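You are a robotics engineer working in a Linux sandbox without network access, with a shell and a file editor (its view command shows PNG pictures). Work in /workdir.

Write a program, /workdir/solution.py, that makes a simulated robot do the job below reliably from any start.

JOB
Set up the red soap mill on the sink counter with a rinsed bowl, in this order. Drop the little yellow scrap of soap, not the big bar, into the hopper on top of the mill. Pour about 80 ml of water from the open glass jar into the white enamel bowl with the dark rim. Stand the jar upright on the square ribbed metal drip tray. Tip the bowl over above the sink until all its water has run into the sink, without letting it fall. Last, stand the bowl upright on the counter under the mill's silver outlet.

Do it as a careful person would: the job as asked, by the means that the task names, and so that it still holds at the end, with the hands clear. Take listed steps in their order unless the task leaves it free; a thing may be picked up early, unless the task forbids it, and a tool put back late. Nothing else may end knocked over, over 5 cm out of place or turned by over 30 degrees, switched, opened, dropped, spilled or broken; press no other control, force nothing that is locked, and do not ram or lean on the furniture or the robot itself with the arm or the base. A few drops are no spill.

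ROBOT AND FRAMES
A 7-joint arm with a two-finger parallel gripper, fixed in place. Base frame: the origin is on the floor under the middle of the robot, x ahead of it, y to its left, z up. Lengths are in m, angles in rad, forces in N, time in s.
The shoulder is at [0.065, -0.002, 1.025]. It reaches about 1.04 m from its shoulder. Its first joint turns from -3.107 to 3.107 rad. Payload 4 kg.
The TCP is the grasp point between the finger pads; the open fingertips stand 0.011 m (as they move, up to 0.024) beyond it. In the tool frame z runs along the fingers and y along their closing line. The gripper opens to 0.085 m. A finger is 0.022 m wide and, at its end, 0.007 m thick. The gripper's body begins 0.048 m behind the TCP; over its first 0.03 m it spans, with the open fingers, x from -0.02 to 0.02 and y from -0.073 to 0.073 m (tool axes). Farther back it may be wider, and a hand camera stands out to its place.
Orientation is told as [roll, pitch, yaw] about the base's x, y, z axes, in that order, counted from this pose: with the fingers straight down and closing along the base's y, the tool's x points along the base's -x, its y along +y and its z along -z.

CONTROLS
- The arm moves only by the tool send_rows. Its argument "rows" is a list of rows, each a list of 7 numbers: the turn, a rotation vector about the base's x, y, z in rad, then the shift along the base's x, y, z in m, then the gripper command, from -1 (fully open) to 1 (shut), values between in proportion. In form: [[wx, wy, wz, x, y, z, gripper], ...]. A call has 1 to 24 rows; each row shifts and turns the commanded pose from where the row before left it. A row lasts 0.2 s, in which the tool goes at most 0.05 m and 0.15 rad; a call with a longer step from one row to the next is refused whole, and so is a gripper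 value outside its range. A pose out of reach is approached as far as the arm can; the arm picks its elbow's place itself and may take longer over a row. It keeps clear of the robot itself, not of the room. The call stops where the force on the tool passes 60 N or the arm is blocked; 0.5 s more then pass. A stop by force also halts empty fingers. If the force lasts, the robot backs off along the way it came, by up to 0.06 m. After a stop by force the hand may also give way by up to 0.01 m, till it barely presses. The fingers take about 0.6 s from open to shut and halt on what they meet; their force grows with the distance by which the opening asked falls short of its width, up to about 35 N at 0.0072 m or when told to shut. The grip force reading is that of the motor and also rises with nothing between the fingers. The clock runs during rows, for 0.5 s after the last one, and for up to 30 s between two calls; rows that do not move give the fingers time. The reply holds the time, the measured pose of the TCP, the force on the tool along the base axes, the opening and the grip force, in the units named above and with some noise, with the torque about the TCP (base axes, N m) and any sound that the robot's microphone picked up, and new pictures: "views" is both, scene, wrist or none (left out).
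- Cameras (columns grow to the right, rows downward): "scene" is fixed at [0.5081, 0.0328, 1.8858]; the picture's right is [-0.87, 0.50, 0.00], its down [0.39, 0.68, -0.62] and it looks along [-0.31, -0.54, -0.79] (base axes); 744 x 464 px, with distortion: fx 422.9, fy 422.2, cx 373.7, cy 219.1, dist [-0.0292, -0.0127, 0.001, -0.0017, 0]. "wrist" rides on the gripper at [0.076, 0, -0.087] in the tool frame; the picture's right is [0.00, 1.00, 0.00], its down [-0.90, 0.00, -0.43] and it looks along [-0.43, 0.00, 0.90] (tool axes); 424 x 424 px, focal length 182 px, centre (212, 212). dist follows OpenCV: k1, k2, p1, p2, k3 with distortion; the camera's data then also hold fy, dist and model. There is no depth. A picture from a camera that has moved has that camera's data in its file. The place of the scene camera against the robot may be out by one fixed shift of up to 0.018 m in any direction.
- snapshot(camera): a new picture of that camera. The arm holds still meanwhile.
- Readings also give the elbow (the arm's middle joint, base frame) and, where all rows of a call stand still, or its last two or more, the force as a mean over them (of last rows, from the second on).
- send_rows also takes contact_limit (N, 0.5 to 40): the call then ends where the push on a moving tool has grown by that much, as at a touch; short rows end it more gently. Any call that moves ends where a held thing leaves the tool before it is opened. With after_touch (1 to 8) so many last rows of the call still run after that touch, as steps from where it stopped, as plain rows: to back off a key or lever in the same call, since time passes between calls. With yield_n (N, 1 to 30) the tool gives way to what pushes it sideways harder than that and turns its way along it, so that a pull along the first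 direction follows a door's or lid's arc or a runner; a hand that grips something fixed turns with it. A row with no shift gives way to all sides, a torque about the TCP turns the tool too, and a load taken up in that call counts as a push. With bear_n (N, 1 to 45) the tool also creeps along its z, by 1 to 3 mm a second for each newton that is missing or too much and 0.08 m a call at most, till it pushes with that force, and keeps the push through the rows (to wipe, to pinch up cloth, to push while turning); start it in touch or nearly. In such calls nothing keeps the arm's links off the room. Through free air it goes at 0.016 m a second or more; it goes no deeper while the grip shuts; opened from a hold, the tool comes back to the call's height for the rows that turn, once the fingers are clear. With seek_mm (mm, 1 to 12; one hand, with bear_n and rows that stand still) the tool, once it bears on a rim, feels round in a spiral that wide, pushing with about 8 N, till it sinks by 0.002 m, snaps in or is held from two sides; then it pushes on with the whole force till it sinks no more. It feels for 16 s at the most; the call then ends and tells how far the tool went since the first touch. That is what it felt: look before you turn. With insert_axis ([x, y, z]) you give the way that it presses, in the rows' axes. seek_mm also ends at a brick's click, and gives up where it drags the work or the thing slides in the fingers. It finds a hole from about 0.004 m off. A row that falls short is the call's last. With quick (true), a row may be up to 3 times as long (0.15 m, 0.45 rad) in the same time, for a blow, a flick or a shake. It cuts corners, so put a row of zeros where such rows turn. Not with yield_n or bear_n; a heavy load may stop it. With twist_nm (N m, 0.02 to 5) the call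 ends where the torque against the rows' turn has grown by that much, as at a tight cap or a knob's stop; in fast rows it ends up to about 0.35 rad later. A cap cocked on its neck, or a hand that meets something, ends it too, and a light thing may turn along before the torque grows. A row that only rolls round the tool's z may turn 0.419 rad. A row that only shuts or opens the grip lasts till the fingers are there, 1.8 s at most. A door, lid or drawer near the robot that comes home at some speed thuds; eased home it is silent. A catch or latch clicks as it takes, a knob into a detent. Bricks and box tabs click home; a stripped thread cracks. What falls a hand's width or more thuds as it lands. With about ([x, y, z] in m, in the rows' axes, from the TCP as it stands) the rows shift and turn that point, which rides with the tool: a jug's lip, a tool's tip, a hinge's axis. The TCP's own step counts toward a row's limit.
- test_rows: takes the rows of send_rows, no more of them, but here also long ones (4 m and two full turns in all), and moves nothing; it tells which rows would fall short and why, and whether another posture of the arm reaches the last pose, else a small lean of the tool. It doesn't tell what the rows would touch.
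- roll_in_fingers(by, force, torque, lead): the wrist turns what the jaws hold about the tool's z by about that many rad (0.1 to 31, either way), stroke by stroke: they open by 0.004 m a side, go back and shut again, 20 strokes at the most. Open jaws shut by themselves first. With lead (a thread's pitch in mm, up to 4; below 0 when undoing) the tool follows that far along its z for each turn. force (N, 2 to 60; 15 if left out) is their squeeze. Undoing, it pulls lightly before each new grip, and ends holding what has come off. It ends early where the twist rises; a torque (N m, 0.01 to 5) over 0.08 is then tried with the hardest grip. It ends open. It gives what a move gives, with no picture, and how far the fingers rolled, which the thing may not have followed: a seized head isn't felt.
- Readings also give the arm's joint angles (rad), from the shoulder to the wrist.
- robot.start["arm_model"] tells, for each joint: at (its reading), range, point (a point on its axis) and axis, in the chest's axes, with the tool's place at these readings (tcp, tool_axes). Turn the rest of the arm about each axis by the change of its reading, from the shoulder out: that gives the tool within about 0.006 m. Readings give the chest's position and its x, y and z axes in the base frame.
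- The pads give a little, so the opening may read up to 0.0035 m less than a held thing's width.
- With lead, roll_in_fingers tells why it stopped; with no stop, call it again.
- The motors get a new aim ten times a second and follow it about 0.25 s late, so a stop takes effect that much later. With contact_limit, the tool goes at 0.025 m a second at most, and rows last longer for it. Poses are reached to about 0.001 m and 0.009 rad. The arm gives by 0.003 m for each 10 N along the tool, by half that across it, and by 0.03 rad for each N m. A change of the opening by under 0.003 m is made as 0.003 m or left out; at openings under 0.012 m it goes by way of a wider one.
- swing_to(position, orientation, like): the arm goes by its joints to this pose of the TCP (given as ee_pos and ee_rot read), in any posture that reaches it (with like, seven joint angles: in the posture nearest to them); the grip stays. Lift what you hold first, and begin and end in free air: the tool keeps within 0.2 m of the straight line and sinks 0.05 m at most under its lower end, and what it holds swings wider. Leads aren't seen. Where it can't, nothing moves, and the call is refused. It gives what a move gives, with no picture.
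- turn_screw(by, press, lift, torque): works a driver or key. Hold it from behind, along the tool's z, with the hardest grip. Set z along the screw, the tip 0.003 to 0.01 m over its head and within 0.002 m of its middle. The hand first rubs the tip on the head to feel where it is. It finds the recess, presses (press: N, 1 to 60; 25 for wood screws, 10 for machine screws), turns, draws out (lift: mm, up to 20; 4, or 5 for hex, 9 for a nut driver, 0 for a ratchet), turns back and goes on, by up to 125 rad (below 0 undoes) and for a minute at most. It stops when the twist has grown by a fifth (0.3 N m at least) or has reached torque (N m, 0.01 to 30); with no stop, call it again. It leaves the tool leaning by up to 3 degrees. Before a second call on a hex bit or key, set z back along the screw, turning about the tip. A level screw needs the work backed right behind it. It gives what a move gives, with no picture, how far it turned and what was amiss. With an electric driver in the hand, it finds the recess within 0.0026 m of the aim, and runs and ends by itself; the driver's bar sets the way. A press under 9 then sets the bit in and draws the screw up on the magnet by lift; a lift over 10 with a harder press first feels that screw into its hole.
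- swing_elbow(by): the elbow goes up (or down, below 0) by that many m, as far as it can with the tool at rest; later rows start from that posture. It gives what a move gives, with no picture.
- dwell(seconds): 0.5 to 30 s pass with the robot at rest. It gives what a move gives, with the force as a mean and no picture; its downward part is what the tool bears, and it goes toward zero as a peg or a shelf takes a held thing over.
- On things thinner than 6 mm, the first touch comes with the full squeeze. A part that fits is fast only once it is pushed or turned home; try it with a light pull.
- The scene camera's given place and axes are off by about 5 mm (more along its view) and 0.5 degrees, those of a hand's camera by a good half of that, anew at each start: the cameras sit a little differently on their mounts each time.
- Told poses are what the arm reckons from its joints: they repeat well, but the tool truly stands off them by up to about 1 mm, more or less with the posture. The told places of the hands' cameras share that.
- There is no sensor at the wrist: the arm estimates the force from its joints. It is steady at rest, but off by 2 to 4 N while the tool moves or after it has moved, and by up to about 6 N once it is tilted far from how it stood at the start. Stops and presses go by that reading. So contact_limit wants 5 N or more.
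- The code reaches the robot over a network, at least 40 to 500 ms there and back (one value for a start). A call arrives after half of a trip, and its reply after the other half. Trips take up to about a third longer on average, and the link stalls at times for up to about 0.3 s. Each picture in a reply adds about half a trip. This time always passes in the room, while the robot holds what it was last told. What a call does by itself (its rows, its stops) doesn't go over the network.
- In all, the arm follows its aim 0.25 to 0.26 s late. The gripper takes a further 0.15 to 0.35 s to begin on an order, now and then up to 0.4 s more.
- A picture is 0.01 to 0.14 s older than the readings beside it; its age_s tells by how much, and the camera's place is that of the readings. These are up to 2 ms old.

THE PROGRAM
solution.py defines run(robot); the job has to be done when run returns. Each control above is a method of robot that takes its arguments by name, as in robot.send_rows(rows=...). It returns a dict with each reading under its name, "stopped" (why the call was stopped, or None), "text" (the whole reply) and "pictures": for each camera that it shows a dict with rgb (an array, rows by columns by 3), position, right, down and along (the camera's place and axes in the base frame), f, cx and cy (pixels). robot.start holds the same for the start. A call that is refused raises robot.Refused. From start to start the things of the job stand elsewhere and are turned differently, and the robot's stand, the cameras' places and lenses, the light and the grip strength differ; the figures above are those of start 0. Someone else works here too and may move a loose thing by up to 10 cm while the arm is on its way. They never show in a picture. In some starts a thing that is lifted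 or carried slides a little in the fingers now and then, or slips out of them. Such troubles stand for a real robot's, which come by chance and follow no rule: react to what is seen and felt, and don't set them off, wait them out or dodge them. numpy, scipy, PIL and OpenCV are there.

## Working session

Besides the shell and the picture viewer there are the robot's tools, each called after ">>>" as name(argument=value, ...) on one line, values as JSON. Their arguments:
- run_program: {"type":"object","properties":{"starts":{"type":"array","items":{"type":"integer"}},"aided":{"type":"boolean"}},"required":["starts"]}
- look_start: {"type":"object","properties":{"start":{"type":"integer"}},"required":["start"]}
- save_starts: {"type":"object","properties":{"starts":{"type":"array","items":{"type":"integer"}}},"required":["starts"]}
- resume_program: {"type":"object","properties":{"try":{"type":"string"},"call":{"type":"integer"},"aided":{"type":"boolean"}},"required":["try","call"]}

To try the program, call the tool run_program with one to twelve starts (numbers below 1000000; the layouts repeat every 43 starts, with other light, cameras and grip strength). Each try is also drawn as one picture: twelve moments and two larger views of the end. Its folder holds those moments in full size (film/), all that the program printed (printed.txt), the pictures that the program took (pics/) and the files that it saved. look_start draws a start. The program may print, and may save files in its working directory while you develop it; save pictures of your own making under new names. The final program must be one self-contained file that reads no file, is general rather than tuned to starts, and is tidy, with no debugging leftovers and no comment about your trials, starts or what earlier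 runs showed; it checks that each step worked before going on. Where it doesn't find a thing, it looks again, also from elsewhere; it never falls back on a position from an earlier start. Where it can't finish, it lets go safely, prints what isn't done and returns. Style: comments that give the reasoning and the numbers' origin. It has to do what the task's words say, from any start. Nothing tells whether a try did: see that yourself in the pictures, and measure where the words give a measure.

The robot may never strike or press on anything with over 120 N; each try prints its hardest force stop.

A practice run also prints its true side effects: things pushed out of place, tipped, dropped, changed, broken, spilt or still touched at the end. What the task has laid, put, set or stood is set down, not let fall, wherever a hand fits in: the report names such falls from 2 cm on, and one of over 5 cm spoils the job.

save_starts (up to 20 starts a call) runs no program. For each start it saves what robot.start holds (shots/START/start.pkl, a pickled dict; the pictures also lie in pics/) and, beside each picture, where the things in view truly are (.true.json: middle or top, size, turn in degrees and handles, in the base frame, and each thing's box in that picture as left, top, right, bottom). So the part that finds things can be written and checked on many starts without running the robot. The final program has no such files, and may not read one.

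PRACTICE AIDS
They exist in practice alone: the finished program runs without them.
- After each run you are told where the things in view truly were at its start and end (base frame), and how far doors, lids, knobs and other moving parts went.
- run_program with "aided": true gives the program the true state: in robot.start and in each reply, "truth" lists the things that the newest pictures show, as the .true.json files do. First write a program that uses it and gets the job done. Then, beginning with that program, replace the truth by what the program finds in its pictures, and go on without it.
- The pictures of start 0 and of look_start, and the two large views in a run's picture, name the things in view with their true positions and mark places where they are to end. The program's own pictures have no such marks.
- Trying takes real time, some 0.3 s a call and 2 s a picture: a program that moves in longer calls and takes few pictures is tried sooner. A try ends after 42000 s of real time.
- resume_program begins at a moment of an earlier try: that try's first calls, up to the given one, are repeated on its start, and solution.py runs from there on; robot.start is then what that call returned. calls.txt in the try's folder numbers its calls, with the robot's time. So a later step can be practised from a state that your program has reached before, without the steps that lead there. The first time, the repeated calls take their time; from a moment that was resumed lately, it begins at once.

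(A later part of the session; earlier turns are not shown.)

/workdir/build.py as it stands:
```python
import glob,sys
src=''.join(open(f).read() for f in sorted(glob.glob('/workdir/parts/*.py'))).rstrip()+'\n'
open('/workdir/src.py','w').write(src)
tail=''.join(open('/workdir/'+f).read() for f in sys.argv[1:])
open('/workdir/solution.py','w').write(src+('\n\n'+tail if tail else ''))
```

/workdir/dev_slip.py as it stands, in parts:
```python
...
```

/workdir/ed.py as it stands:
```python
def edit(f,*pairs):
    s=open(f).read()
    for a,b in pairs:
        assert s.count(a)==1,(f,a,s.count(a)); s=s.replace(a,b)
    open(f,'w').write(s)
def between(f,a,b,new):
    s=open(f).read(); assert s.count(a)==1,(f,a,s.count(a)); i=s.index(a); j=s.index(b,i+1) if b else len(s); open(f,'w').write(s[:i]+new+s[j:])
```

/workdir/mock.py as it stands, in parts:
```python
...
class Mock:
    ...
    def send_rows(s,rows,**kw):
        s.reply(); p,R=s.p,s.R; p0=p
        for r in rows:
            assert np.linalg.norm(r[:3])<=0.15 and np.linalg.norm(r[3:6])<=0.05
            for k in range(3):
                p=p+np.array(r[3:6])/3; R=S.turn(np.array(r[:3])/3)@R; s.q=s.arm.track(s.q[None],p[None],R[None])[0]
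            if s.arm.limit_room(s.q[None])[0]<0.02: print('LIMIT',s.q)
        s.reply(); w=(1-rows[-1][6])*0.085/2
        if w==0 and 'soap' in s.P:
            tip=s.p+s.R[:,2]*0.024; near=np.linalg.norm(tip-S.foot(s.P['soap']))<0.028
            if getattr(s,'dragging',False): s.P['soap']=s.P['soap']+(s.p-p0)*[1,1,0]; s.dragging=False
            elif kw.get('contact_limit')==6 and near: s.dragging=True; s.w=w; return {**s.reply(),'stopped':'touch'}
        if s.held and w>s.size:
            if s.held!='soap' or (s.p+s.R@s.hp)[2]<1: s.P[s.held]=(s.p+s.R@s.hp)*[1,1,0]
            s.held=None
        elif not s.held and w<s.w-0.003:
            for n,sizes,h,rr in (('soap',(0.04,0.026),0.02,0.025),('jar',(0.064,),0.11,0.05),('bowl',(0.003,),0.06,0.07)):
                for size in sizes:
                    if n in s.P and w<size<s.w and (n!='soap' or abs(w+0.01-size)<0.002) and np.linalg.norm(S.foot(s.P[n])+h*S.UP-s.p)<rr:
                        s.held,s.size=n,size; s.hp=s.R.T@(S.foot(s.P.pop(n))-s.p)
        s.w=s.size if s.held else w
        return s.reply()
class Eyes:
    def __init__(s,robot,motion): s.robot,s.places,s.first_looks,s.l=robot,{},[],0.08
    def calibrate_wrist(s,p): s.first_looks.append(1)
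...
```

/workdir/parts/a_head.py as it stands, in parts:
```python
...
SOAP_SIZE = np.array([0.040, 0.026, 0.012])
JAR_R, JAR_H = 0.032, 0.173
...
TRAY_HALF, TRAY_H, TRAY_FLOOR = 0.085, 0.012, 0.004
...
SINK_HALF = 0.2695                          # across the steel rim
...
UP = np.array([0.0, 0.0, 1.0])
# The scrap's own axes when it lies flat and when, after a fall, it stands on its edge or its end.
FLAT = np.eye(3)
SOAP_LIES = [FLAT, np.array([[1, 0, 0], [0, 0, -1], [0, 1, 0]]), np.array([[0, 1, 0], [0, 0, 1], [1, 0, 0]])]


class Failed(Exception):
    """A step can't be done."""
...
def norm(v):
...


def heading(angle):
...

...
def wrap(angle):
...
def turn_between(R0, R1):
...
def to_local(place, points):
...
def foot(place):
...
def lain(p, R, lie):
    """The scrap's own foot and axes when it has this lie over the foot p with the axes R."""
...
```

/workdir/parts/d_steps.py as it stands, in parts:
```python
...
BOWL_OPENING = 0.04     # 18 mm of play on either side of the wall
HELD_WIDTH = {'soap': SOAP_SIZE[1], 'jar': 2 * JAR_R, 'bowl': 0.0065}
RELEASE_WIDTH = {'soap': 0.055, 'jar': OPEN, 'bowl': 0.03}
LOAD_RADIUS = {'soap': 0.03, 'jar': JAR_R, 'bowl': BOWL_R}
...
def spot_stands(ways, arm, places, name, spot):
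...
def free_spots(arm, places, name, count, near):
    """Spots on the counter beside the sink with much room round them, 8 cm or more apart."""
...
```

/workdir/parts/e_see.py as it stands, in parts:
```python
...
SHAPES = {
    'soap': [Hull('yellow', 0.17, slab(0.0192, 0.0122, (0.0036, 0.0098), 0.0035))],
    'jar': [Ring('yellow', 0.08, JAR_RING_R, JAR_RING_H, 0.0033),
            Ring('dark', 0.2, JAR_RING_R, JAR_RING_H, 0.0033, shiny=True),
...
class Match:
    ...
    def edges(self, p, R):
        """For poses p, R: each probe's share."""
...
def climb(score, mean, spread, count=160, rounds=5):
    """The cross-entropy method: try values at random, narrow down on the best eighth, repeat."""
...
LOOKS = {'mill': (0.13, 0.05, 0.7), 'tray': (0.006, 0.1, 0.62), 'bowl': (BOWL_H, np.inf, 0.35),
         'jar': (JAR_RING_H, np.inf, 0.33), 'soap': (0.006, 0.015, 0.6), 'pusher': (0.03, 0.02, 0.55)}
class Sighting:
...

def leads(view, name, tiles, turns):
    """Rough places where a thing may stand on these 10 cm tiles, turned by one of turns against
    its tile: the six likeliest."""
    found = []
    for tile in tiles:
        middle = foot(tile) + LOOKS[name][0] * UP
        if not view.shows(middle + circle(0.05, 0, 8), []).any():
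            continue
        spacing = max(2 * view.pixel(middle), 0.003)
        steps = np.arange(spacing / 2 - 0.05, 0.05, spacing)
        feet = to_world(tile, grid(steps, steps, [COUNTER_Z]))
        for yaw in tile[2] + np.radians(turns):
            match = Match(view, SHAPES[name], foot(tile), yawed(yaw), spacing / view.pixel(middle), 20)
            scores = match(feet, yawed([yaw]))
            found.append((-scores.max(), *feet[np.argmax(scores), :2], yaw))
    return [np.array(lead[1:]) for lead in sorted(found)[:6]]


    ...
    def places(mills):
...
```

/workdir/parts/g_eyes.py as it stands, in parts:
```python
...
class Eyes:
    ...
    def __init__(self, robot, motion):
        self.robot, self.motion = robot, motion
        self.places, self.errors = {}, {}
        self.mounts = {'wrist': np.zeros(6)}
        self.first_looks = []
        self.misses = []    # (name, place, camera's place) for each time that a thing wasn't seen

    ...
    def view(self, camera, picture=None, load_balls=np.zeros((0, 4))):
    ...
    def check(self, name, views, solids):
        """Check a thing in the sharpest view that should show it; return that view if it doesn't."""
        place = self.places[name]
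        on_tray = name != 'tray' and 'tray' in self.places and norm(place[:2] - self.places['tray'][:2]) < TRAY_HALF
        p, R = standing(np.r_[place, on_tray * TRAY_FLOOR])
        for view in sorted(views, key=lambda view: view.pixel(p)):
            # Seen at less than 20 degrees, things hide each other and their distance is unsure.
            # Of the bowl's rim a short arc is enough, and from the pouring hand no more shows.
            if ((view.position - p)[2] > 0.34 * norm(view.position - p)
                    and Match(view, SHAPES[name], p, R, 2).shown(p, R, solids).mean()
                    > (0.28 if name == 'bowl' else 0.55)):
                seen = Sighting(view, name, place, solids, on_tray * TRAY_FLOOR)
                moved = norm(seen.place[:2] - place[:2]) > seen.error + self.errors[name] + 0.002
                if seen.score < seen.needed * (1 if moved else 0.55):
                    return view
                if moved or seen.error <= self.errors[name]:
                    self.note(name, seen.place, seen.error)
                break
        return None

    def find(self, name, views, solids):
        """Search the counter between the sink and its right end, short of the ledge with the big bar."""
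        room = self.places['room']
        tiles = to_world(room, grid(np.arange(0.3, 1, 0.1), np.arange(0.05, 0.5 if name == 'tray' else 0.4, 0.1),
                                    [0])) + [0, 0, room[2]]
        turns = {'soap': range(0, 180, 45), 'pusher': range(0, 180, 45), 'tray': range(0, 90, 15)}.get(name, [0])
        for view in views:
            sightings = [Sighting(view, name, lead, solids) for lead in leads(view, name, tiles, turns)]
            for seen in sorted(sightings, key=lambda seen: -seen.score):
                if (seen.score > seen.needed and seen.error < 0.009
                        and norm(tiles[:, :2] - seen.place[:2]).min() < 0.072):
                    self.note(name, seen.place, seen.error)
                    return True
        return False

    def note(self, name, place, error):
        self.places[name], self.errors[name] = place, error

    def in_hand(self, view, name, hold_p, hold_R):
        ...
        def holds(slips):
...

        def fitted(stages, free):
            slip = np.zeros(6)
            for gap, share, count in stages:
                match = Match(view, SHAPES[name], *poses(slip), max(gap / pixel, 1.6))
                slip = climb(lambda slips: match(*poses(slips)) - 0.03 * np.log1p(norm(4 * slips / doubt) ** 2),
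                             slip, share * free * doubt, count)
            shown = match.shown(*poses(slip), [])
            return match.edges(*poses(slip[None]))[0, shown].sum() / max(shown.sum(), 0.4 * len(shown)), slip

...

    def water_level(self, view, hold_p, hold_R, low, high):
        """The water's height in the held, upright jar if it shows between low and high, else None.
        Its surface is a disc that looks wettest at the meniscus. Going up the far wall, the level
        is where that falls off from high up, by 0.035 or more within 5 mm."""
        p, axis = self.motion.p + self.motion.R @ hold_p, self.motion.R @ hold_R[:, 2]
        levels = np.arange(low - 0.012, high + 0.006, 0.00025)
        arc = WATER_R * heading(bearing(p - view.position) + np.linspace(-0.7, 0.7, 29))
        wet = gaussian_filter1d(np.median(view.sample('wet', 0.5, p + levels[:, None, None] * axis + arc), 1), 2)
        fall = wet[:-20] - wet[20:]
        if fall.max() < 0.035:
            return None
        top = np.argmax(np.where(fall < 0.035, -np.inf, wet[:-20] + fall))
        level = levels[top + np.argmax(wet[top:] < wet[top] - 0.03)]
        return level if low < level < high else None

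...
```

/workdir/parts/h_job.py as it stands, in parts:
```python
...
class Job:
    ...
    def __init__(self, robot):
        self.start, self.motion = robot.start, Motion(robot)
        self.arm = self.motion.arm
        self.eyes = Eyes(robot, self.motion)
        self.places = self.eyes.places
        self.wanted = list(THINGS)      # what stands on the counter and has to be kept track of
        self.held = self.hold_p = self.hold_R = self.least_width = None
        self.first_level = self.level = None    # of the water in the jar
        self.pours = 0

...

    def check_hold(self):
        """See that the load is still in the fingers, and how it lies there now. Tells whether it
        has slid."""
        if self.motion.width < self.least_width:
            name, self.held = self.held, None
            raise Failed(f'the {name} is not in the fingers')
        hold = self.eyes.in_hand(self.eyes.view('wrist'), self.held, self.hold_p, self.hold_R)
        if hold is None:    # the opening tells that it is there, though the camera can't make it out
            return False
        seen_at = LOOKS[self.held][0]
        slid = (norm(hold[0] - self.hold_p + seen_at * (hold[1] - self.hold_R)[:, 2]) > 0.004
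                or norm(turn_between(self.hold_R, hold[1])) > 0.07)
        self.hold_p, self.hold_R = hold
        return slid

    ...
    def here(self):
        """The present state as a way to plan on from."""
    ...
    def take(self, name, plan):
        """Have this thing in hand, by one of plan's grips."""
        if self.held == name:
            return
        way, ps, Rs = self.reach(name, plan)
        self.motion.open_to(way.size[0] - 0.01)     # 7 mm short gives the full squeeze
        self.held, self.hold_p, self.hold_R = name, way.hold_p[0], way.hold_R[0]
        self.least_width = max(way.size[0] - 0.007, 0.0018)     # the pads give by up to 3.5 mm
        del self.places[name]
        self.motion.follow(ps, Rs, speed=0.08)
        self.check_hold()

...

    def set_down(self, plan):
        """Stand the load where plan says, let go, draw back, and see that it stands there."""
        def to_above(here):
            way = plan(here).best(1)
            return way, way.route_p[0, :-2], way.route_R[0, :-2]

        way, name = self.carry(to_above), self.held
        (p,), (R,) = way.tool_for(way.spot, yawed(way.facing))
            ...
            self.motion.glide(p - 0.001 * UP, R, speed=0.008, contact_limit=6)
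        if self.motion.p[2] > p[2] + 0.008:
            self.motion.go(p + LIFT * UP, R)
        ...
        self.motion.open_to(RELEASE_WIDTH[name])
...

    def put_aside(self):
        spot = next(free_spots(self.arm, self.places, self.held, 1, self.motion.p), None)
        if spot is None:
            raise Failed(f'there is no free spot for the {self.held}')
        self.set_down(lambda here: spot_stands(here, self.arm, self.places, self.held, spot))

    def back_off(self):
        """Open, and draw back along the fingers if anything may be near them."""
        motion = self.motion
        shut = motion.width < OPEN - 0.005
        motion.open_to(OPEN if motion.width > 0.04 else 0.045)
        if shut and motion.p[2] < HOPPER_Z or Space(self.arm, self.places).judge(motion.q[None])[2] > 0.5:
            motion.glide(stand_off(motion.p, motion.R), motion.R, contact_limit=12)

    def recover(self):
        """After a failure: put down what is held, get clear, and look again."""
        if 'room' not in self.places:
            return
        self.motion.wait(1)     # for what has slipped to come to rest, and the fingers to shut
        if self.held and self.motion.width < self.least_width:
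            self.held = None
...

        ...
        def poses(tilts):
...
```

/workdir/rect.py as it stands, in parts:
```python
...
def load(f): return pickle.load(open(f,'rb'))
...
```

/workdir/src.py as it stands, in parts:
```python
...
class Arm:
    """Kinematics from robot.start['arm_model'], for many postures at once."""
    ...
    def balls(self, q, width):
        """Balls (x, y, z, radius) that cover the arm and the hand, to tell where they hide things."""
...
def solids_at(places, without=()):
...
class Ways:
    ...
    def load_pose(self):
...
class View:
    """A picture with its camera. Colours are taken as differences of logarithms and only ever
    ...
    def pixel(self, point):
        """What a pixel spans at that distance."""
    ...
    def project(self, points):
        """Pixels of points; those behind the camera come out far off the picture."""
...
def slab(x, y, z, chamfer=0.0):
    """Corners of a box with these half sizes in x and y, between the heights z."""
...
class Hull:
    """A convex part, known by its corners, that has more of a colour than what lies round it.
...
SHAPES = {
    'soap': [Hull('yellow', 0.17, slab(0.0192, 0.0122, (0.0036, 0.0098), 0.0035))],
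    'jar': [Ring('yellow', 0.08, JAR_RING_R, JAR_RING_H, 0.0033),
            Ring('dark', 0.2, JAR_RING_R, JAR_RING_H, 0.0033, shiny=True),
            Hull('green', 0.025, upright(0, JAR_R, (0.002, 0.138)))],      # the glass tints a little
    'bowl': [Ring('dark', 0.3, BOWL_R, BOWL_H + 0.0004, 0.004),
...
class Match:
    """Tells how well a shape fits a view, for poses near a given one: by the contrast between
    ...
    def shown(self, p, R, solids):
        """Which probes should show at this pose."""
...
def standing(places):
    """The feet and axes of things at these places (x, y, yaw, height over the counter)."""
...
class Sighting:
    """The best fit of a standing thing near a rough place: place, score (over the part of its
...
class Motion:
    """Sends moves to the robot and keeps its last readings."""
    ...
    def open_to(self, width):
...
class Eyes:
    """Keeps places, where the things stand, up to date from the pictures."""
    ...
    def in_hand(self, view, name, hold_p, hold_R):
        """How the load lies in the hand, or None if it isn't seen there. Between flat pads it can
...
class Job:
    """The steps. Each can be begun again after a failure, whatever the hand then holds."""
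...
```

```bash
cd /workdir; export OMP_NUM_THREADS=1 OPENBLAS_NUM_THREADS=1; cat > tlie2.py <<'E'
import sys,glob,pickle,numpy as np,src as S,cv2
np.set_printoptions(precision=2,suppress=True,linewidth=170)
tiles=[]
for run,calls in (('025_start19',(35,40,54,58)),('025_start21',(35,46,50,65))):
    arm=S.Arm(pickle.load(open('runs/'+run+'/start.pkl','rb')))
    for f in sorted(glob.glob('runs/'+run+'/v*.pkl')):
        d=pickle.load(open(f,'rb'))
        if d['call'] not in calls: continue
        t=[x for x in d['truth'] if x['name']=='soap end'][0]
        r=d['reading']; v=S.View(d,arm.balls(np.array(r['joint angles']),r['width']),d['mounts'][d['cam']])
        solids=[s for s in S.solids_at(d['places'],['soap']) if s.name not in('counter','drawers','tray')]
        true=np.r_[t['centre'][:2],np.radians(t['yaw'])]
        print(run,d['call'],t['foot_top_z'],t['tilt'],t['yaw'])
        c=v.project(np.array(t['centre'])); x,y=np.int32(c); im=np.pad(np.uint8(d['rgb']),((60,60),(60,60),(0,0)))[y+10:y+110,x+10:x+110]; im=cv2.resize(im,None,fx=3,fy=3,interpolation=cv2.INTER_CUBIC)
        for seed in (d['places']['soap'],true):
            ss=[S.Sighting(v,'soap',seed,solids,0,L) for L in S.SOAP_LIES]
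            print('   ',*['%.2f (%d,%d,%d)'%(s.score,*((s.place-true)[:2]*1000),np.degrees(S.wrap(2*(s.place-true)[2])/2)) for s in ss])
        for s,col in zip(ss[1:],((255,0,0),(0,0,255))):
            p,R=S.lain(*S.standing(np.r_[s.place,0]),s.lie); px=(v.project(p+S.SHAPES['soap'][0].corners@R.T)-[x-50,y-50]+0.5)*3
            cv2.polylines(im,[cv2.convexHull(np.int32(px))],True,col,1)
        tiles.append(im)
cv2.imwrite('v/a.png',np.vstack([np.hstack(tiles[:4]),np.hstack(tiles[4:8])])[...,::-1])
E
python3 tlie2.py
```

```text
025_start19 35 [0.91, 0.936] 90 -38.0
    0.39 (4,-8,0) 0.71 (0,0,-3) 0.83 (-5,2,-9)
    0.38 (4,-9,0) 0.72 (0,0,-3) 0.83 (-5,2,-9)
025_start19 40 [0.91, 0.936] 90 -38.0
    0.25 (12,-7,-24) 0.76 (0,0,-4) 0.80 (-5,2,-8)
    0.37 (8,-12,0) 0.76 (0,0,-4) 0.80 (-5,2,-8)
025_start19 54 [0.91, 0.936] 90 -38.0
    0.37 (12,-2,1) 0.72 (0,0,-3) 0.84 (-6,2,-9)
    0.37 (12,-2,2) 0.73 (0,0,-4) 0.84 (-6,2,-9)
025_start19 58 [0.91, 0.936] 90 -38.0
    0.36 (0,-5,5) 0.74 (-1,0,-3) 0.68 (-5,1,-7)
    0.36 (0,-5,5) 0.75 (-1,0,-3) 0.68 (-5,1,-7)
025_start21 35 [0.91, 0.936] 90 -28.0
    0.35 (4,-8,-1) 0.54 (0,0,2) 0.59 (-6,3,2)
    0.35 (4,-8,0) 0.54 (0,0,2) 0.59 (-6,3,2)
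025_start21 46 [0.91, 0.936] 90 -28.0
    0.37 (5,3,-1) 0.54 (0,0,0) 0.66 (-5,2,8)
    0.37 (0,-6,-1) 0.57 (0,1,4) 0.66 (-4,2,8)
025_start21 50 [0.91, 0.936] 90 -28.0
    0.24 (2,0,-27) 0.61 (0,2,5) 0.74 (-6,4,8)
    0.24 (2,0,-27) 0.62 (0,2,5) 0.75 (-6,4,8)
025_start21 65 [0.91, 0.936] 90 -30.0
    0.37 (4,-8,0) 0.62 (0,2,4) 0.74 (-5,4,7)
    0.37 (4,-8,0) 0.62 (0,2,4) 0.74 (-5,4,7)
```

View /workdir/v/a.png

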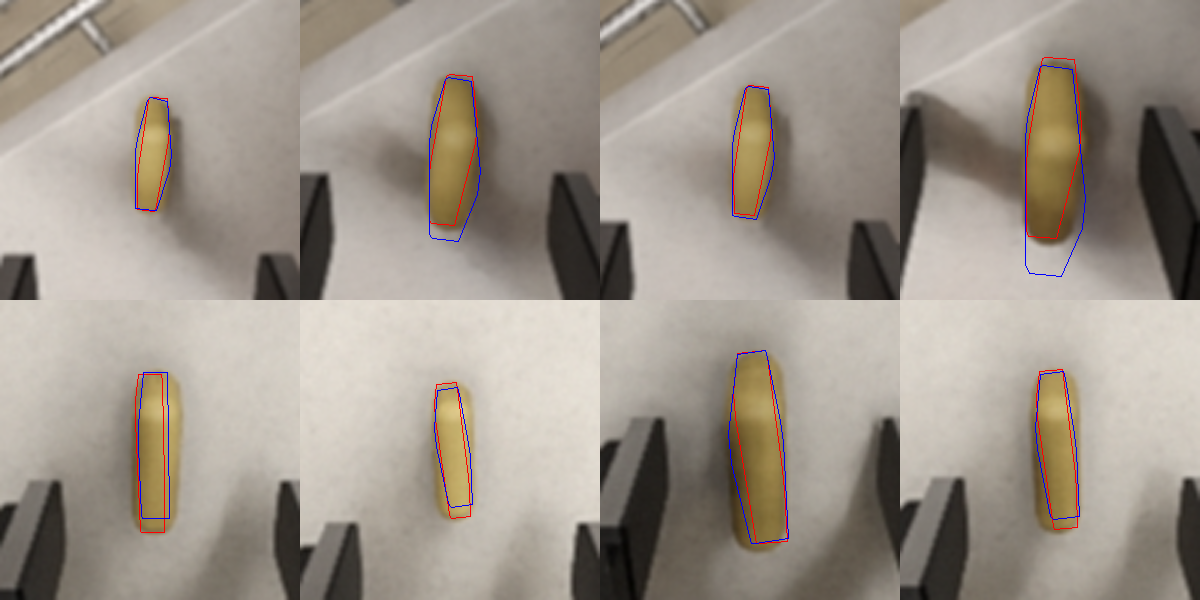

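```bash
cd /workdir; export OMP_NUM_THREADS=1 OPENBLAS_NUM_THREADS=1; cat > tlie3.py <<'E'
import sys,glob,pickle,numpy as np,src as S,cv2
np.set_printoptions(precision=2,suppress=True,linewidth=170)
C=[]
for run in sorted(glob.glob('runs/025*')+glob.glob('runs/012*')):
    arm=S.Arm(pickle.load(open(run+'/start.pkl','rb'))); k=0
    for f in sorted(glob.glob(run+'/v*.pkl')):
        d=pickle.load(open(f,'rb'))
        if 'soap' not in d['places'] or d['held'] or 'soap' not in d['wanted'] or d['cam']!='wrist' or not d['truth']: continue
        t=[x for x in d['truth'] if x['name']=='soap end']
        if not t or t[0]['foot_top_z'][0]>0.912: continue
        t=t[0]; true=np.r_[t['centre'][:2],np.radians(t['yaw'])]
        r=d['reading']; v=S.View(d,arm.balls(np.array(r['joint angles']),r['width']),d['mounts'][d['cam']])
        if v.pixel(S.foot(true))>0.0013: continue
        solids=[s for s in S.solids_at(d['places'],['soap']) if s.name not in('counter','drawers','tray')]
        p,R=S.standing(np.r_[true,0])
        if S.Match(v,S.SHAPES['soap'],p,R,2).shown(p,R,solids).mean()<0.8: continue
        e=int(t['foot_top_z'][1]>0.93); k+=1
        if not e or k%3==0: C.append((v,solids,true,e))
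print(len(C),sum(c[3] for c in C))
band=S.slab(0.0192,0.0122,(0.0036,0.0098),0.0035)
for inner in (None,(0.0165,0.0095,0.0003,0.0117,0.002),(0.0155,0.0085,0.0003,0.0117,0.002),(0.0175,0.0105,0.0006,0.0114,0.003),(0.0175,0.0105,0.001,0.011,0.003)):
    S.SHAPES['soap']=[S.Hull('yellow',0.17,band if inner is None else np.vstack([band,S.slab(inner[0],inner[1],inner[2:4],inner[4])]))]
    O=[]
    for v,solids,true,e in C:
        ss=[S.Sighting(v,'soap',true,solids,0,L) for L in S.SOAP_LIES[:2]]; s=ss[e]
        O.append([e,s.score,ss[1-e].score,1000*S.norm((s.place-true)[:2]),abs(np.degrees(S.wrap(2*(s.place-true)[2])/2))])
    O=np.array(O); print(inner,'flat',O[O[:,0]==0,1:].mean(0),'edge',O[O[:,0]==1,1:].mean(0),'least margin %.2f'%(O[:,1]-O[:,2]).min())
E
python3 tlie3.py
```

```text
Traceback (most recent call last):
  File "/workdir/tlie3.py", line 8, in <module>
    if 'soap' not in d['places'] or d['held'] or 'soap' not in d['wanted'] or d['cam']!='wrist' or not d['truth']: continue
                                                               ~^^^^^^^^^^
KeyError: 'wanted'
```

```bash
cd /workdir; export OMP_NUM_THREADS=1 OPENBLAS_NUM_THREADS=1; sed -i "s/+glob.glob('runs\/012\*')/+glob.glob('runs\/014*')/; s/d\['wanted'\]/d.get('wanted',['soap'])/" tlie3.py; python3 tlie3.py
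```

```text
44 16
None flat [0.84 0.36 0.58 0.46] edge [0.68 0.35 1.   3.95] least margin 0.16
(0.0165, 0.0095, 0.0003, 0.0117, 0.002) flat [0.84 0.44 0.59 0.46] edge [0.86 0.35 1.13 0.58] least margin 0.28
(0.0155, 0.0085, 0.0003, 0.0117, 0.002) flat [0.84 0.44 0.58 0.46] edge [0.86 0.35 0.97 0.44] least margin 0.28
(0.0175, 0.0105, 0.0006, 0.0114, 0.003) flat [0.84 0.42 0.63 0.45] edge [0.86 0.35 1.08 0.55] least margin 0.30
(0.0175, 0.0105, 0.001, 0.011, 0.003) flat [0.84 0.41 0.6  0.45] edge [0.86 0.35 0.91 0.49] least margin 0.32
```

```bash
cd /workdir; export OMP_NUM_THREADS=1 OPENBLAS_NUM_THREADS=1; python3 - <<'E'
from ed import edit, between
edit('parts/a_head.py',
('''# The scrap's own axes when it lies flat and when, after a fall, it stands on its edge or its end.
FLAT = np.eye(3)
SOAP_LIES = [FLAT, np.array([[1, 0, 0], [0, 0, -1], [0, 1, 0]]), np.array([[0, 1, 0], [0, 0, 1], [1, 0, 0]])]
''','''# The scrap's own axes when it lies flat and when, as it may after a fall, it stands on its long edge.
FLAT, ON_EDGE = np.eye(3), np.array([[1, 0, 0], [0, 0, -1], [0, 1, 0]])
'''))
edit('parts/e_see.py',
("""    'soap': [Hull('yellow', 0.17, slab(0.0192, 0.0122, (0.0036, 0.0098), 0.0035))],
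""","""    'soap': [Hull('yellow', 0.17, np.vstack([slab(0.0192, 0.0122, (0.0036, 0.0098), 0.0035),
                                             slab(0.0175, 0.0105, (0.001, 0.011), 0.003)]))],
"""),
('''def leads(view''','''def sight(view, name, place, solids, base=0.0):
    """The scrap is taken to lie flat unless it fits clearly better on its edge."""
    seen = Sighting(view, name, place, solids, base, FLAT)
    if name == 'soap':
        on_edge = Sighting(view, name, place, solids, base, ON_EDGE)
        if on_edge.score > seen.score + 0.1:
            return on_edge
    return seen


def leads(view'''))
edit('parts/g_eyes.py',
("self.places, self.errors = {}, {}","self.places, self.errors, self.lies = {}, {}, {}"),
("seen = Sighting(view, name, place, solids, on_tray * TRAY_FLOOR)","seen = sight(view, name, place, solids, on_tray * TRAY_FLOOR)"),
("""                if moved or seen.error <= self.errors[name]:
                    self.note(name, seen.place, seen.error)""","""                if moved or seen.error <= self.errors[name]:
                    self.note(name, seen.place, seen.error, seen.lie)"""),
("sightings = [Sighting(view, name, lead, solids)","sightings = [sight(view, name, lead, solids)"),
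("""                    self.note(name, seen.place, seen.error)
                    return True""","""                    self.note(name, seen.place, seen.error, seen.lie)
                    return True"""),
("""    def note(self, name, place, error):
        self.places[name], self.errors[name] = place, error
""","""    def note(self, name, place, error, lie=FLAT):
        self.places[name], self.errors[name], self.lies[name] = place, error, lie
"""))
between('parts/g_eyes.py','        def fitted(stages, free):','    def water_level(','''        def fitted(stages, free, sunk=0.0):
            slip = start = np.r_[-sunk * hold_R[:, 2], 0, 0, 0]
            for gap, share, count in stages:
                match = Match(view, SHAPES[name], *poses(slip), max(gap / pixel, 1.6))
                slip = climb(lambda slips: (match(*poses(slips))
                                            - 0.03 * np.log1p(norm(4 * (slips - start) / doubt) ** 2)),
                             slip, share * free * doubt, count)
            shown = match.shown(*poses(slip), [])
            return match.edges(*poses(slip[None]))[0, shown].sum() / max(shown.sum(), 0.4 * len(shown)), slip

        # Near where it was; then sunk through the fingers, and far and wide, which both have to fit
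        # clearly better to be believed. The jar's ring tells its lean less well than the grip did,
        # so at first the jar may only shift.
        pixel, needed = view.pixel(p + R @ (hold_p + LOOKS[name][0] * hold_R[:, 2])), LOOKS[name][2]
        stages = [(0.004, 1, 1500), (0.002, 0.25, 300), (0.0008, 0.1, 300)]
        free = np.repeat([1, name != 'jar'], 3)
        best = fitted(stages[1:], free)
        sunk = [fitted(stages[1:], free, depth) for depth in np.arange(0.006, 0.04, 0.006) if name == 'jar']
        for fits in (sunk, [fitted(stages, 1)]):
            best = max((fit for fit in fits if fit[0] > max(needed, best[0] + 0.13)),
                       key=lambda fit: fit[0], default=best)
        return holds(best[1]) if best[0] > 0.6 * needed else None

''')
edit('parts/d_steps.py',
("HELD_WIDTH = {'soap': SOAP_SIZE[1], 'jar': 2 * JAR_R, 'bowl': 0.0065}","HELD_WIDTH = {'soap': SOAP_SIZE[2], 'jar': 2 * JAR_R, 'bowl': 0.0065}     # at the least"))
edit('parts/h_job.py',
("""        self.motion.open_to(way.size[0] - 0.01)     # 7 mm short gives the full squeeze
        self.held, self.hold_p, self.hold_R = name, way.hold_p[0], way.hold_R[0]
        self.least_width = max(way.size[0] - 0.007, 0.0018)     # the pads give by up to 3.5 mm
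""","""        self.motion.open_to(HELD_WIDTH[name] - 0.01)    # 7 mm short gives the full squeeze
        self.held = name
        self.hold_p, self.hold_R = lain(way.hold_p[0], way.hold_R[0], self.eyes.lies[name])
"""),
("self.held = self.hold_p = self.hold_R = self.least_width = None","self.held = self.hold_p = self.hold_R = None"),
("""    def check_hold(self):""","""    def fingers_empty(self):
        \"\"\"Round a load the opening reads up to 3.5 mm less than its width, as the pads give.\"\"\"
        return self.motion.width < max(HELD_WIDTH[self.held] - 0.007, 0.0018)

    def check_hold(self):"""),
("        if self.motion.width < self.least_width:\n","        if self.fingers_empty():\n"),
("if self.held and self.motion.width < self.least_width:","if self.held and self.fingers_empty():"),
("""    def set_down(self, plan):
        \"\"\"Stand the load where plan says, let go, draw back, and see that it stands there.\"\"\"""",
"""    def set_down(self, plan, early=0.008):
        \"\"\"Stand the load where plan says, let go, draw back, and see that it stands there. A touch
        that comes earlier than early (m) is taken for something in the way.\"\"\""""),
("if self.motion.p[2] > p[2] + 0.008:","if self.motion.p[2] > p[2] + early:"))
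between('parts/h_job.py','    def put_aside(self):','    def back_off(','''    def put_aside(self):
        """Stand the load on a free spot or, failing that, right where it is."""
        name, (below,) = self.held, self.here().load_pose()[0]
        spots = list(free_spots(self.arm, self.places, name, 5, below))
        if to_local(self.places['room'], below)[0] > SINK_HALF + LOAD_RADIUS[name]:
            spots.append(below * [1, 1, 0])
        for spot in spots:
            def plan(here):
                return spot_stands(here, self.arm, self.places, name, spot)
            try:
                plan(self.here())
            except Failed:
                continue
            # The counter is bare there, so an early touch means that the load has sunk in the fingers.
            return self.set_down(plan, early=0.04)
        raise Failed(f'there is no free spot for the {name}')

''')
E
python3 build.py; cat th.py | head -30
```

```text
"""in-hand fits: run, then calls"""
from tsee import *
import sys
ims=[]
class M: pass
for spec in sys.argv[1:]:
    pat,calls=spec.split(':'); d=dirs(pat)[0]; V=[pickle.load(open(f,'rb')) for f in sorted(glob.glob(d+'/v*.pkl'))]; arm=S.Arm(pickle.load(open(d+'/start.pkl','rb')))
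    lo,hi=map(int,calls.split('-'))
    for v in V:
        if 'check_hold' in v['who'] and lo<=v['call']<=hi:
            r=v['reading']; view=S.View(v,arm.balls(np.array(r['joint angles']),r['width']),v['mounts']['wrist']); m=M(); m.p,m.R=p,R=tool(r); e=S.Eyes(None,m); n=v['held']; h=e.in_hand(view,n,*v['hold'])
            for hh in (v['hold'],h):
                if hh is None: continue
                P,A=p+R@hh[0],R@hh[1]; mm=S.Match(view,S.SHAPES[n],P,A,1.6); ims.append(draw(view,v['rgb'],mm,P,A,2)[150:700,200:650]); print(v['call'],n,hh[0],'score %.2f'%mm(P[None],A[None])[0],'width',r['width'],'pitch %.0f'%np.degrees(np.arcsin(-R[2,2])))
mont(ims[:8],'v/a.png',4,0.85)
```

```bash
cd /workdir; export OMP_NUM_THREADS=1 OPENBLAS_NUM_THREADS=1; cat > th3.py <<'E'
import sys,glob,pickle,numpy as np,src as S
from scipy.spatial.transform import Rotation as Rot
np.set_printoptions(precision=1,suppress=True,linewidth=170)
class M: pass
def one(run):
    arm=S.Arm(pickle.load(open(run+'/start.pkl','rb'))); out=[]
    for f in sorted(glob.glob(run+'/v*.pkl')):
        d=pickle.load(open(f,'rb'))
        if 'check_hold' not in d['who'] or d['held']not in sys.argv[2].split(','): continue
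        r=d['reading']; v=S.View(d,arm.balls(np.array(r['joint angles']),r['width']),d['mounts']['wrist'])
        m=M(); m.p=np.array(r['ee_pos']); m.R=Rot.from_euler('xyz',r['ee_rot']).as_matrix()@S.TOOL_DOWN
        hp,hR=d['hold']; h=S.Eyes(None,m).in_hand(v,d['held'],hp,hR); t=[x for x in d['truth'] or [] if x['name']=='glass jar']
        out.append((run[5:],d['call'],d['held'],None if h is None else (hR.T@(h[0]-hp)*1000,round(np.degrees(S.norm(S.turn_between(hR,h[1]))),1)),
                    '' if not t or h is None else 'err %s'%((m.p+m.R@(h[0]+0.0865*h[1][:,2])-t[0]['centre'])*1000)))
    return out
if __name__=='__main__':
    from multiprocessing import Pool
    runs=sorted(sum([glob.glob('runs/'+p+'*') for p in sys.argv[1].split(',')],[]))
    with Pool(2) as p: O=sum(p.map(one,runs,1),[])
    print(len(O))
    for o in O:
        if o[3] is None or np.abs(o[3][0]).max()>4 or o[3][1]>3: print(*o)
E
python3 th3.py 025 jar;  python3 th3.py 022,019,016 jar,soap
```

```text
19
025_start20 92 jar (array([ -0.7,   0.1, -25.5]), np.float64(0.0)) err [ 0.1  0.3 -1. ]
025_start20 96 jar (array([ -1.1,  -0.5, -24.8]), np.float64(0.0)) err [-0.4  0.1 -0.5]
025_start20 102 jar (array([ -0. ,  -0. , -26.1]), np.float64(0.0)) err [ 0.7 -0.1 -1.9]
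025_start20 104 jar (array([ -1.1,  -0.2, -25.1]), np.float64(0.0)) err [-0.4 -0.6 -0.9]
025_start20 110 jar (array([ -1.3,  -0.2, -24.8]), np.float64(0.0)) err [-0.8 -0.5 -0.5]
025_start20 112 jar (array([ -0.9,  -0.1, -25.4]), np.float64(0.0)) err [-0.3  0.3 -1. ]
025_start20 118 jar (array([ -1.4,  -0.5, -24.6]), np.float64(0.0)) err [-0.6 -0.6 -0.2]
025_start20 120 jar (array([ -1.2,  -0.5, -24.6]), np.float64(0.0)) err [-0.6 -0.7 -0.2]
025_start20 126 jar (array([ -0.3,  -0.1, -26.2]), np.float64(0.0)) err [ 0.  -0.1 -1.9]
025_start22 111 jar (array([  3. ,   0.3, -24.5]), np.float64(0.0)) err [ 0.6 -2.3 -1.4]
025_start22 113 jar (array([  2.8,   0.2, -24.4]), np.float64(0.0)) err [ 0.4 -2.3 -1.4]
025_start22 115 jar (array([  2.9,   0.2, -24.5]), np.float64(0.0)) err [ 0.5 -2.4 -1.5]
025_start22 117 jar (array([  2.1,   0. , -23.6]), np.float64(0.0)) err [-0.1 -1.8 -0.6]
230
016_start120 29 soap (array([-4.9, -1. ,  0.9]), np.float64(0.2)) 
019_start157 64 soap (array([ 9.6, -0.9, -0.8]), np.float64(4.0)) 
022_start127 49 soap (array([ 7.7, -0.4, -0.4]), np.float64(3.5)) 
022_start128 20 soap (array([ 4.1,  0.2, -1.1]), np.float64(1.5)) 
022_start135 47 jar None 
```

```bash
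cd /workdir; export OMP_NUM_THREADS=1 OPENBLAS_NUM_THREADS=1; python3 - <<'E'
from ed import edit
edit('mock.py',("(n!='soap' or abs(w+0.01-size)<0.002)","(n!='soap' or (abs(w-0.002)<0.0005 and (size==0.04)==(abs(s.R[:,1]@S.heading(s.P[n][2]))>0.75)))"),
("s.robot,s.places,s.first_looks,s.l=robot,{},[],0.08","s.robot,s.places,s.first_looks,s.l=robot,{},[],0.08; s.lies={n:S.FLAT for n in S.THINGS}"))
E
python3 build.py dev_truth.py dev_log.py dev_slip.py; python3 mock.py "[0,9]"
```

```text
 0  calls 181 swing 12 cpu 27 | Poured about 78 ml. / All steps are done.
 9  calls 167 swing 10 cpu 23 | Poured about 78 ml. / All steps are done.
```

>>> run_program(starts=[19,20,21,22], aided=true)

```text
start 19: the program ran to its end; ended at 420 s after 222 calls; force stops 0; side effects: none; picture: runs/026_start19/film.png
truly, at the start (base frame, m): soap end middle [0.405, -0.421, 0.916], turned -76.0 degrees; soap mill hopper top [0.53, -0.5, 1.086], turned -90.0 degrees; glass jar middle [0.483, -0.24, 0.996], turned -112.0 degrees; enamel bowl middle [0.52, -0.106, 0.94], turned 70.0 degrees; drip tray top [0.705, -0.26, 0.911], turned -180.0 degrees; sink bowl middle [0.696, 0.22, 0.752], turned -90.0 degrees; mill catch spot top [0.53, -0.412, 0.91], turned -180.0 degrees
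truly, at the end (base frame, m): soap end middle [0.537, -0.507, 1.091], turned -89.0 degrees; soap mill hopper top [0.53, -0.5, 1.086], turned -90.0 degrees; glass jar middle [0.704, -0.261, 1.0], turned -125.0 degrees; enamel bowl middle [0.531, -0.414, 0.94], turned 54.0 degrees; drip tray top [0.705, -0.26, 0.911], turned -180.0 degrees; sink bowl middle [0.696, 0.22, 0.752], turned -90.0 degrees; mill catch spot top [0.53, -0.412, 0.91], turned -180.0 degrees; soap mill crank middle [0.53, -0.517, 1.045], turned to 0.0 degrees (shut 0.0, open 360.0); soap mill pusher middle [0.67, -0.47, 0.951], turned -90.0 degrees; ribbed drip tray middle [0.705, -0.26, 0.916], turned -180.0 degrees; top wash counter drawer middle [0.627, -0.509, 0.787], slid to 0.0 (shut 0.0, open 0.475); iron water filter tap middle [0.83, -0.291, 1.229], turned to 0.0 degrees (shut 0.0, open 90.0); conditioner dispenser plunger middle [0.835, -0.51, 1.178], slid to -0.0 (shut 0.0, open 0.022); laundry soap bar middle [0.875, -0.13, 0.927], turned -90.0 degrees; dosing cup middle [0.525, -0.74, 0.948], turned -90.0 degrees; second wash counter drawer middle [0.627, -0.509, 0.641], slid to 0.0 (shut 0.0, open 0.475)
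truly, parts that move: iron water filter tap turns from 0 (shut) to 90 (open) degrees: 0 at the start, 0 to 0 on the way, 0 at the end; soap mill crank turns from 0 (shut) to 360 (open) degrees: -0 at the start, -0 to -0 on the way, 0 at the end; conditioner dispenser plunger slides from 0 (shut) to 22 (open) mm: -0 at the start, -0 to -0 on the way, -0 at the end; top wash counter drawer slides from 0 (shut) to 475 (open) mm: 0 at the start, 0 to 0 on the way, 0 at the end; second wash counter drawer slides from 0 (shut) to 475 (open) mm: 0 at the start, 0 to 0 on the way, 0 at the end; detergent dispenser plunger slides from 0 (shut) to 22 (open) mm: -0 at the start, -0 to -0 on the way, -0 at the end; tap lever turns from 0 (shut) to 40 (open) degrees: -0 at the start, -0 to -0 on the way, -0 at the end; tap spout turns from 0 (shut) to 60 (open) degrees: 0 at the start, 0 to 0 on the way, 0 at the end
  change at call 9 [('mill', 38), ('room', 39)]
  SLIP soap late call 24 width 0.0259
the soap scrap into the hopper: a move was stopped (the held thing left the tool)
  SLIP jar late call 81 width 0.0628
80 ml into the bowl: a move was stopped (the held thing left the tool)
  slid jar call 83 [-24.1   0.3   5.7] [0. 0. 0.]
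  level 73.8 call 126
  goal 45.1 tilt 87.0
  level 44.8 call 138
Poured about 81 ml.
  slid bowl call 166 [ 3.3 -0.1 -1.6] [-1.  -1.1  0. ]
  SLIP bowl late call 169 width 0.0052
the bowl emptied over the sink: a move was stopped (the held thing left the tool)
  slid bowl call 171 [ 0.6 -0.2 14.4] [0.2 2.1 0.1]
  STOP 180 recover>put_aside>set_down>glide>through>_send2>send stopped in row 7: the force on the tool changed by as much as was asked; the commanded pose now lies on the row's line, as far along as the tool got [-1.3, -1.7, 0.6]
  slid bowl call 198 [2.8 0.2 0.8] [-0.7 -1.4 -0. ]
All steps are done.
calls 222 pictures 84 t 418.6 cpu 75

start 20: the program ran to its end; ended at 380 s after 212 calls; force stops 0; side effects: none; picture: runs/026_start20/film.png
truly, at the start (base frame, m): soap end middle [0.742, -0.184, 0.916], turned -68.0 degrees; soap mill hopper top [0.764, -0.014, 1.086], turned -45.0 degrees; glass jar middle [0.634, 0.21, 0.996], turned -32.0 degrees; enamel bowl middle [0.52, 0.1, 0.94], turned 116.0 degrees; drip tray top [0.792, 0.283, 0.911], turned -135.0 degrees; sink bowl middle [0.372, 0.613, 0.752], turned -45.0 degrees; mill catch spot top [0.701, 0.048, 0.91], turned -135.0 degrees; soap mill crank middle [0.776, -0.026, 1.045], turned to -0.0 degrees (shut 0.0, open 360.0)
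truly, at the end (base frame, m): glass jar middle [0.793, 0.286, 1.0], turned 35.0 degrees; enamel bowl middle [0.702, 0.047, 0.94], turned 138.0 degrees; drip tray top [0.792, 0.283, 0.911], turned -135.0 degrees; sink bowl middle [0.372, 0.613, 0.752], turned -45.0 degrees; mill catch spot top [0.701, 0.048, 0.91], turned -135.0 degrees; soap mill crank middle [0.776, -0.026, 1.045], turned to 0.0 degrees (shut 0.0, open 360.0); soap mill pusher middle [0.841, 0.106, 0.951], turned -45.0 degrees; ribbed drip tray middle [0.792, 0.283, 0.916], turned -135.0 degrees; iron water filter tap middle [0.828, 0.346, 1.229], turned to 0.0 degrees (shut 0.0, open 90.0); conditioner dispenser plunger middle [0.986, 0.194, 1.178], slid to -0.0 (shut 0.0, open 0.022); laundry soap bar middle [0.82, 0.495, 0.927], turned -45.0 degrees
truly, parts that move: soap mill crank turns from 0 (shut) to 360 (open) degrees: -0 at the start, -0 to -0 on the way, 0 at the end; iron water filter tap turns from 0 (shut) to 90 (open) degrees: 0 at the start, 0 to 0 on the way, 0 at the end; conditioner dispenser plunger slides from 0 (shut) to 22 (open) mm: -0 at the start, -0 to -0 on the way, -0 at the end; detergent dispenser plunger slides from 0 (shut) to 22 (open) mm: -0 at the start, -0 to -0 on the way, -0 at the end; top wash counter drawer slides from 0 (shut) to 475 (open) mm: 0 at the start, 0 to 0 on the way, 0 at the end; second wash counter drawer slides from 0 (shut) to 475 (open) mm: 0 at the start, 0 to 0 on the way, 0 at the end; tap lever turns from 0 (shut) to 40 (open) degrees: -0 at the start, -0 to -0 on the way, -0 at the end; tap spout turns from 0 (shut) to 60 (open) degrees: 0 at the start, 0 to 0 on the way, 0 at the end
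  SLIP soap late call 21 width 0.0260
the soap scrap into the hopper: a move was stopped (the held thing left the tool)
  level 68.5 call 84
  goal 39.8 tilt 88.3
  level 41.6 call 93
Poured about 75 ml.
  SLIP jar late call 97 width 0.0627
the jar onto the tray: a move was stopped (the held thing left the tool)
  slid jar call 99 [-25.1   1.    9. ] [-0.  0. -0.]
  slid bowl call 154 [ 2.3 -1.6 -2.4] [-0.3 -2.2  0. ]
  SLIP bowl late call 158 width 0.0029
the bowl emptied over the sink: a move was stopped (the held thing left the tool)
  slid bowl call 160 [-9.6 -3.5 20.1] [3.  1.4 0.1]
  STOP 169 recover>put_aside>set_down>glide>through>_send2>send stopped in row 7: the force on the tool changed by as much as was asked; the commanded pose now lies on the row's line, as far along as the tool got [-0.8, 1.3, 2.2]
All steps are done.
calls 212 pictures 84 t 379.7 cpu 81

start 21: the program ran to its end; ended at 387 s after 214 calls; force stops 0; side effects: none; picture: runs/026_start21/film.png
truly, at the start (base frame, m): soap end middle [0.165, -0.52, 0.916], turned -35.0 degrees; soap mill hopper top [0.021, -0.728, 1.086], turned -135.0 degrees; glass jar middle [0.173, -0.626, 0.996], turned 50.0 degrees; enamel bowl middle [0.327, -0.524, 0.94], turned -105.0 degrees; drip tray top [0.378, -0.746, 0.911], turned 135.0 degrees; sink bowl middle [0.648, -0.337, 0.752], turned -135.0 degrees; mill catch spot top [0.083, -0.666, 0.91], turned 135.0 degrees
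truly, at the end (base frame, m): soap end middle [0.022, -0.717, 1.091], turned 47.0 degrees; soap mill hopper top [0.021, -0.728, 1.086], turned -135.0 degrees; glass jar middle [0.361, -0.729, 1.0], turned 63.0 degrees; enamel bowl middle [0.082, -0.667, 0.94], turned -161.0 degrees; sink bowl middle [0.648, -0.337, 0.752], turned -135.0 degrees; mill catch spot top [0.083, -0.666, 0.91], turned 135.0 degrees; soap mill crank middle [0.009, -0.74, 1.045], turned to -0.0 degrees (shut 0.0, open 360.0); soap mill pusher middle [0.141, -0.806, 0.951], turned -135.0 degrees; ribbed drip tray middle [0.378, -0.746, 0.916], turned 135.0 degrees; top wash counter drawer middle [0.083, -0.803, 0.787], slid to 0.0 (shut 0.0, open 0.475); iron water filter tap middle [0.381, -0.793, 1.229], turned to 0.0 degrees (shut 0.0, open 90.0); conditioner dispenser plunger middle [0.23, -0.951, 1.178], slid to -0.0 (shut 0.0, open 0.022); dosing cup middle [-0.088, -0.958, 0.948], turned -135.0 degrees; second wash counter drawer middle [0.083, -0.803, 0.641], slid to 0.0 (shut 0.0, open 0.475)
truly, parts that move: tap spout turns from 0 (shut) to 60 (open) degrees: 0 at the start, 0 to 0 on the way, 0 at the end; iron water filter tap turns from 0 (shut) to 90 (open) degrees: 0 at the start, 0 to 0 on the way, 0 at the end; soap mill crank turns from 0 (shut) to 360 (open) degrees: -0 at the start, -0 to -0 on the way, -0 at the end; conditioner dispenser plunger slides from 0 (shut) to 22 (open) mm: -0 at the start, -0 to -0 on the way, -0 at the end; top wash counter drawer slides from 0 (shut) to 475 (open) mm: 0 at the start, 0 to 0 on the way, 0 at the end; second wash counter drawer slides from 0 (shut) to 475 (open) mm: 0 at the start, 0 to 0 on the way, 0 at the end; tap lever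 turns from 0 (shut) to 40 (open) degrees: -0 at the start, -0 to -0 on the way, -0 at the end; kettle switch turns from 0 (shut) to 14 (open) degrees: 0 at the start, 0 to 0 on the way, 0 at the end
  change at call 6 [('bowl', 'new')]
  SLIP soap late call 22 width 0.0260
the soap scrap into the hopper: a move was stopped (the held thing left the tool)
  SLIP jar late call 81 width 0.0540
80 ml into the bowl: a move was stopped (the held thing left the tool)
  change at call 86 [('jar', 'new')]
  level 74.5 call 113
  goal 45.8 tilt 86.8
  level 49.1 call 124
Poured about 71 ml.
  change at call 136 [('tray', 6)]
  SLIP bowl late call 155 width 0.0032
the bowl emptied over the sink: a move was stopped (the held thing left the tool)
  slid bowl call 157 [-8.5 -5.7 20.9] [3.6 1.2 0.1]
  slid bowl call 184 [ 2.1 -0.8 -1. ] [-0.5 -2.1 -0. ]
  change at call 203 [('tray', 5)]
All steps are done.
calls 214 pictures 83 t 386.8 cpu 91

start 22: the program ran to its end; ended at 553 s after 277 calls; force stops 0; side effects: none; picture: runs/026_start22/film.png
truly, at the start (base frame, m): soap end middle [0.354, 0.146, 0.916], turned 163.0 degrees; soap mill hopper top [0.658, 0.021, 1.086], turned -45.0 degrees; glass jar middle [0.786, 0.066, 0.996], turned -51.0 degrees; enamel bowl middle [0.424, 0.261, 0.94], turned -29.0 degrees; drip tray top [0.688, 0.316, 0.911], turned -135.0 degrees; sink bowl middle [0.266, 0.648, 0.752], turned -45.0 degrees; mill catch spot top [0.595, 0.083, 0.91], turned -135.0 degrees; soap mill crank middle [0.67, 0.009, 1.045], turned to -0.0 degrees (shut 0.0, open 360.0); soap mill pusher middle [0.735, 0.141, 0.951], turned -45.0 degrees
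truly, at the end (base frame, m): soap mill hopper top [0.658, 0.021, 1.086], turned -45.0 degrees; glass jar middle [0.709, 0.295, 1.0], turned -80.0 degrees; enamel bowl middle [0.596, 0.083, 0.94], turned -13.0 degrees; drip tray top [0.688, 0.316, 0.911], turned -135.0 degrees; sink bowl middle [0.266, 0.648, 0.752], turned -45.0 degrees; mill catch spot top [0.595, 0.083, 0.91], turned -135.0 degrees; soap mill crank middle [0.67, 0.009, 1.045], turned to -0.0 degrees (shut 0.0, open 360.0); soap mill pusher middle [0.735, 0.141, 0.951], turned -45.0 degrees; ribbed drip tray middle [0.688, 0.316, 0.916], turned -135.0 degrees; iron water filter tap middle [0.722, 0.381, 1.229], turned to 0.0 degrees (shut 0.0, open 90.0); conditioner dispenser plunger middle [0.88, 0.23, 1.178], slid to -0.0 (shut 0.0, open 0.022); laundry soap bar middle [0.716, 0.528, 0.927], turned -45.0 degrees
truly, parts that move: soap mill crank turns from 0 (shut) to 360 (open) degrees: -0 at the start, -0 to -0 on the way, -0 at the end; iron water filter tap turns from 0 (shut) to 90 (open) degrees: 0 at the start, 0 to 0 on the way, 0 at the end; conditioner dispenser plunger slides from 0 (shut) to 22 (open) mm: -0 at the start, -0 to -0 on the way, -0 at the end; detergent dispenser plunger slides from 0 (shut) to 22 (open) mm: -0 at the start, -0 to -0 on the way, -0 at the end; tap lever turns from 0 (shut) to 40 (open) degrees: -0 at the start, -0 to -0 on the way, -0 at the end; tap spout turns from 0 (shut) to 60 (open) degrees: 0 at the start, 0 to 0 on the way, 0 at the end; token meter slide slides from 0 (shut) to 60 (open) mm: -0 at the start, -0 to -0 on the way, -0 at the end; kettle switch turns from 0 (shut) to 14 (open) degrees: 0 at the start, 0 to 0 on the way, 0 at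 the end
  change at call 5 [('jar', 'new')]
  SLIP soap early call 20 width 0.0260
the soap scrap into the hopper: a move was stopped (the held thing left the tool)
  STOP 83 pour>take>reach>with_room>set_down>glide>through>_send2>send stopped in row 9: the force on the tool changed by as much as was asked; the commanded pose now lies on the row's line, as far along as the tool got [0.1, 0.3, 0.1]
  SLIP jar early call 108 width 0.0625
80 ml into the bowl: a move was stopped (the held thing left the tool)
  slid jar call 110 [-20.1  -0.4   6.5] [-0.  0.  0.]
  STOP 148 pour>take>reach>with_room>set_down>glide>through>_send2>send stopped in row 8: the force on the tool changed by as much as was asked; the commanded pose now lies on the row's line, as far along as the tool got [0.5, 1.2, 0.1]
  level 77.0 call 180
  goal 48.3 tilt 86.1
  level 47.3 call 192
Poured about 83 ml.
  SLIP bowl early call 223 width 0.0029
the bowl emptied over the sink: a move was stopped (the held thing left the tool)
  slid bowl call 225 [-4.5 -4.6 21.9] [ 2.  -0.6 -0. ]
  slid bowl call 252 [ 3.5 -1.6  0.5] [-0.3 -1.5 -0.1]
All steps are done.
calls 277 pictures 104 t 551.9 cpu 114
```

```bash
cd /workdir; export OMP_NUM_THREADS=1 OPENBLAS_NUM_THREADS=1; cat > dev_slip2.py <<'E'
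# ---- development only: let the scrap go once, as if it had slipped; stop after the first step
_send=Motion.send; _sl={}
def _send2(self,rows,**kw):
    job=self.robot.job; name=job.held; who=[x.name for x in _tb.extract_stack()]
    if name=='soap' and name not in _sl and 'open_to' not in who:
        shift=np.sum(rows,0)[3:]
        if 'take' in who and shift[2]>0.015:
            _sl[name]=1; k=max(2,int(len(rows)*0.75)); _send(self,rows[:k]); g=self.grip
            self.grip=1-2*0.033/0.085; _send(self,np.zeros((4,6))); self.grip=g
            _send(self,np.zeros((2,6))); print('  SLIP',name,'call',self.robot.n,'width %.4f'%self.width); return 'the held thing left the tool'
    return _send(self,rows,**kw)
Motion.send=_send2
_take=Job.take
def _take2(self,name,plan):
    _take(self,name,plan); print('  took',name,'width %.4f'%self.motion.width,'edge' if self.eyes.lies[name] is ON_EDGE else '')
Job.take=_take2
Job.pour=Job.stand_jar=Job.tip_bowl=Job.stand_bowl=lambda self: None
E
python3 build.py dev_truth.py dev_log.py dev_slip2.py
```

```text
(no output)
```

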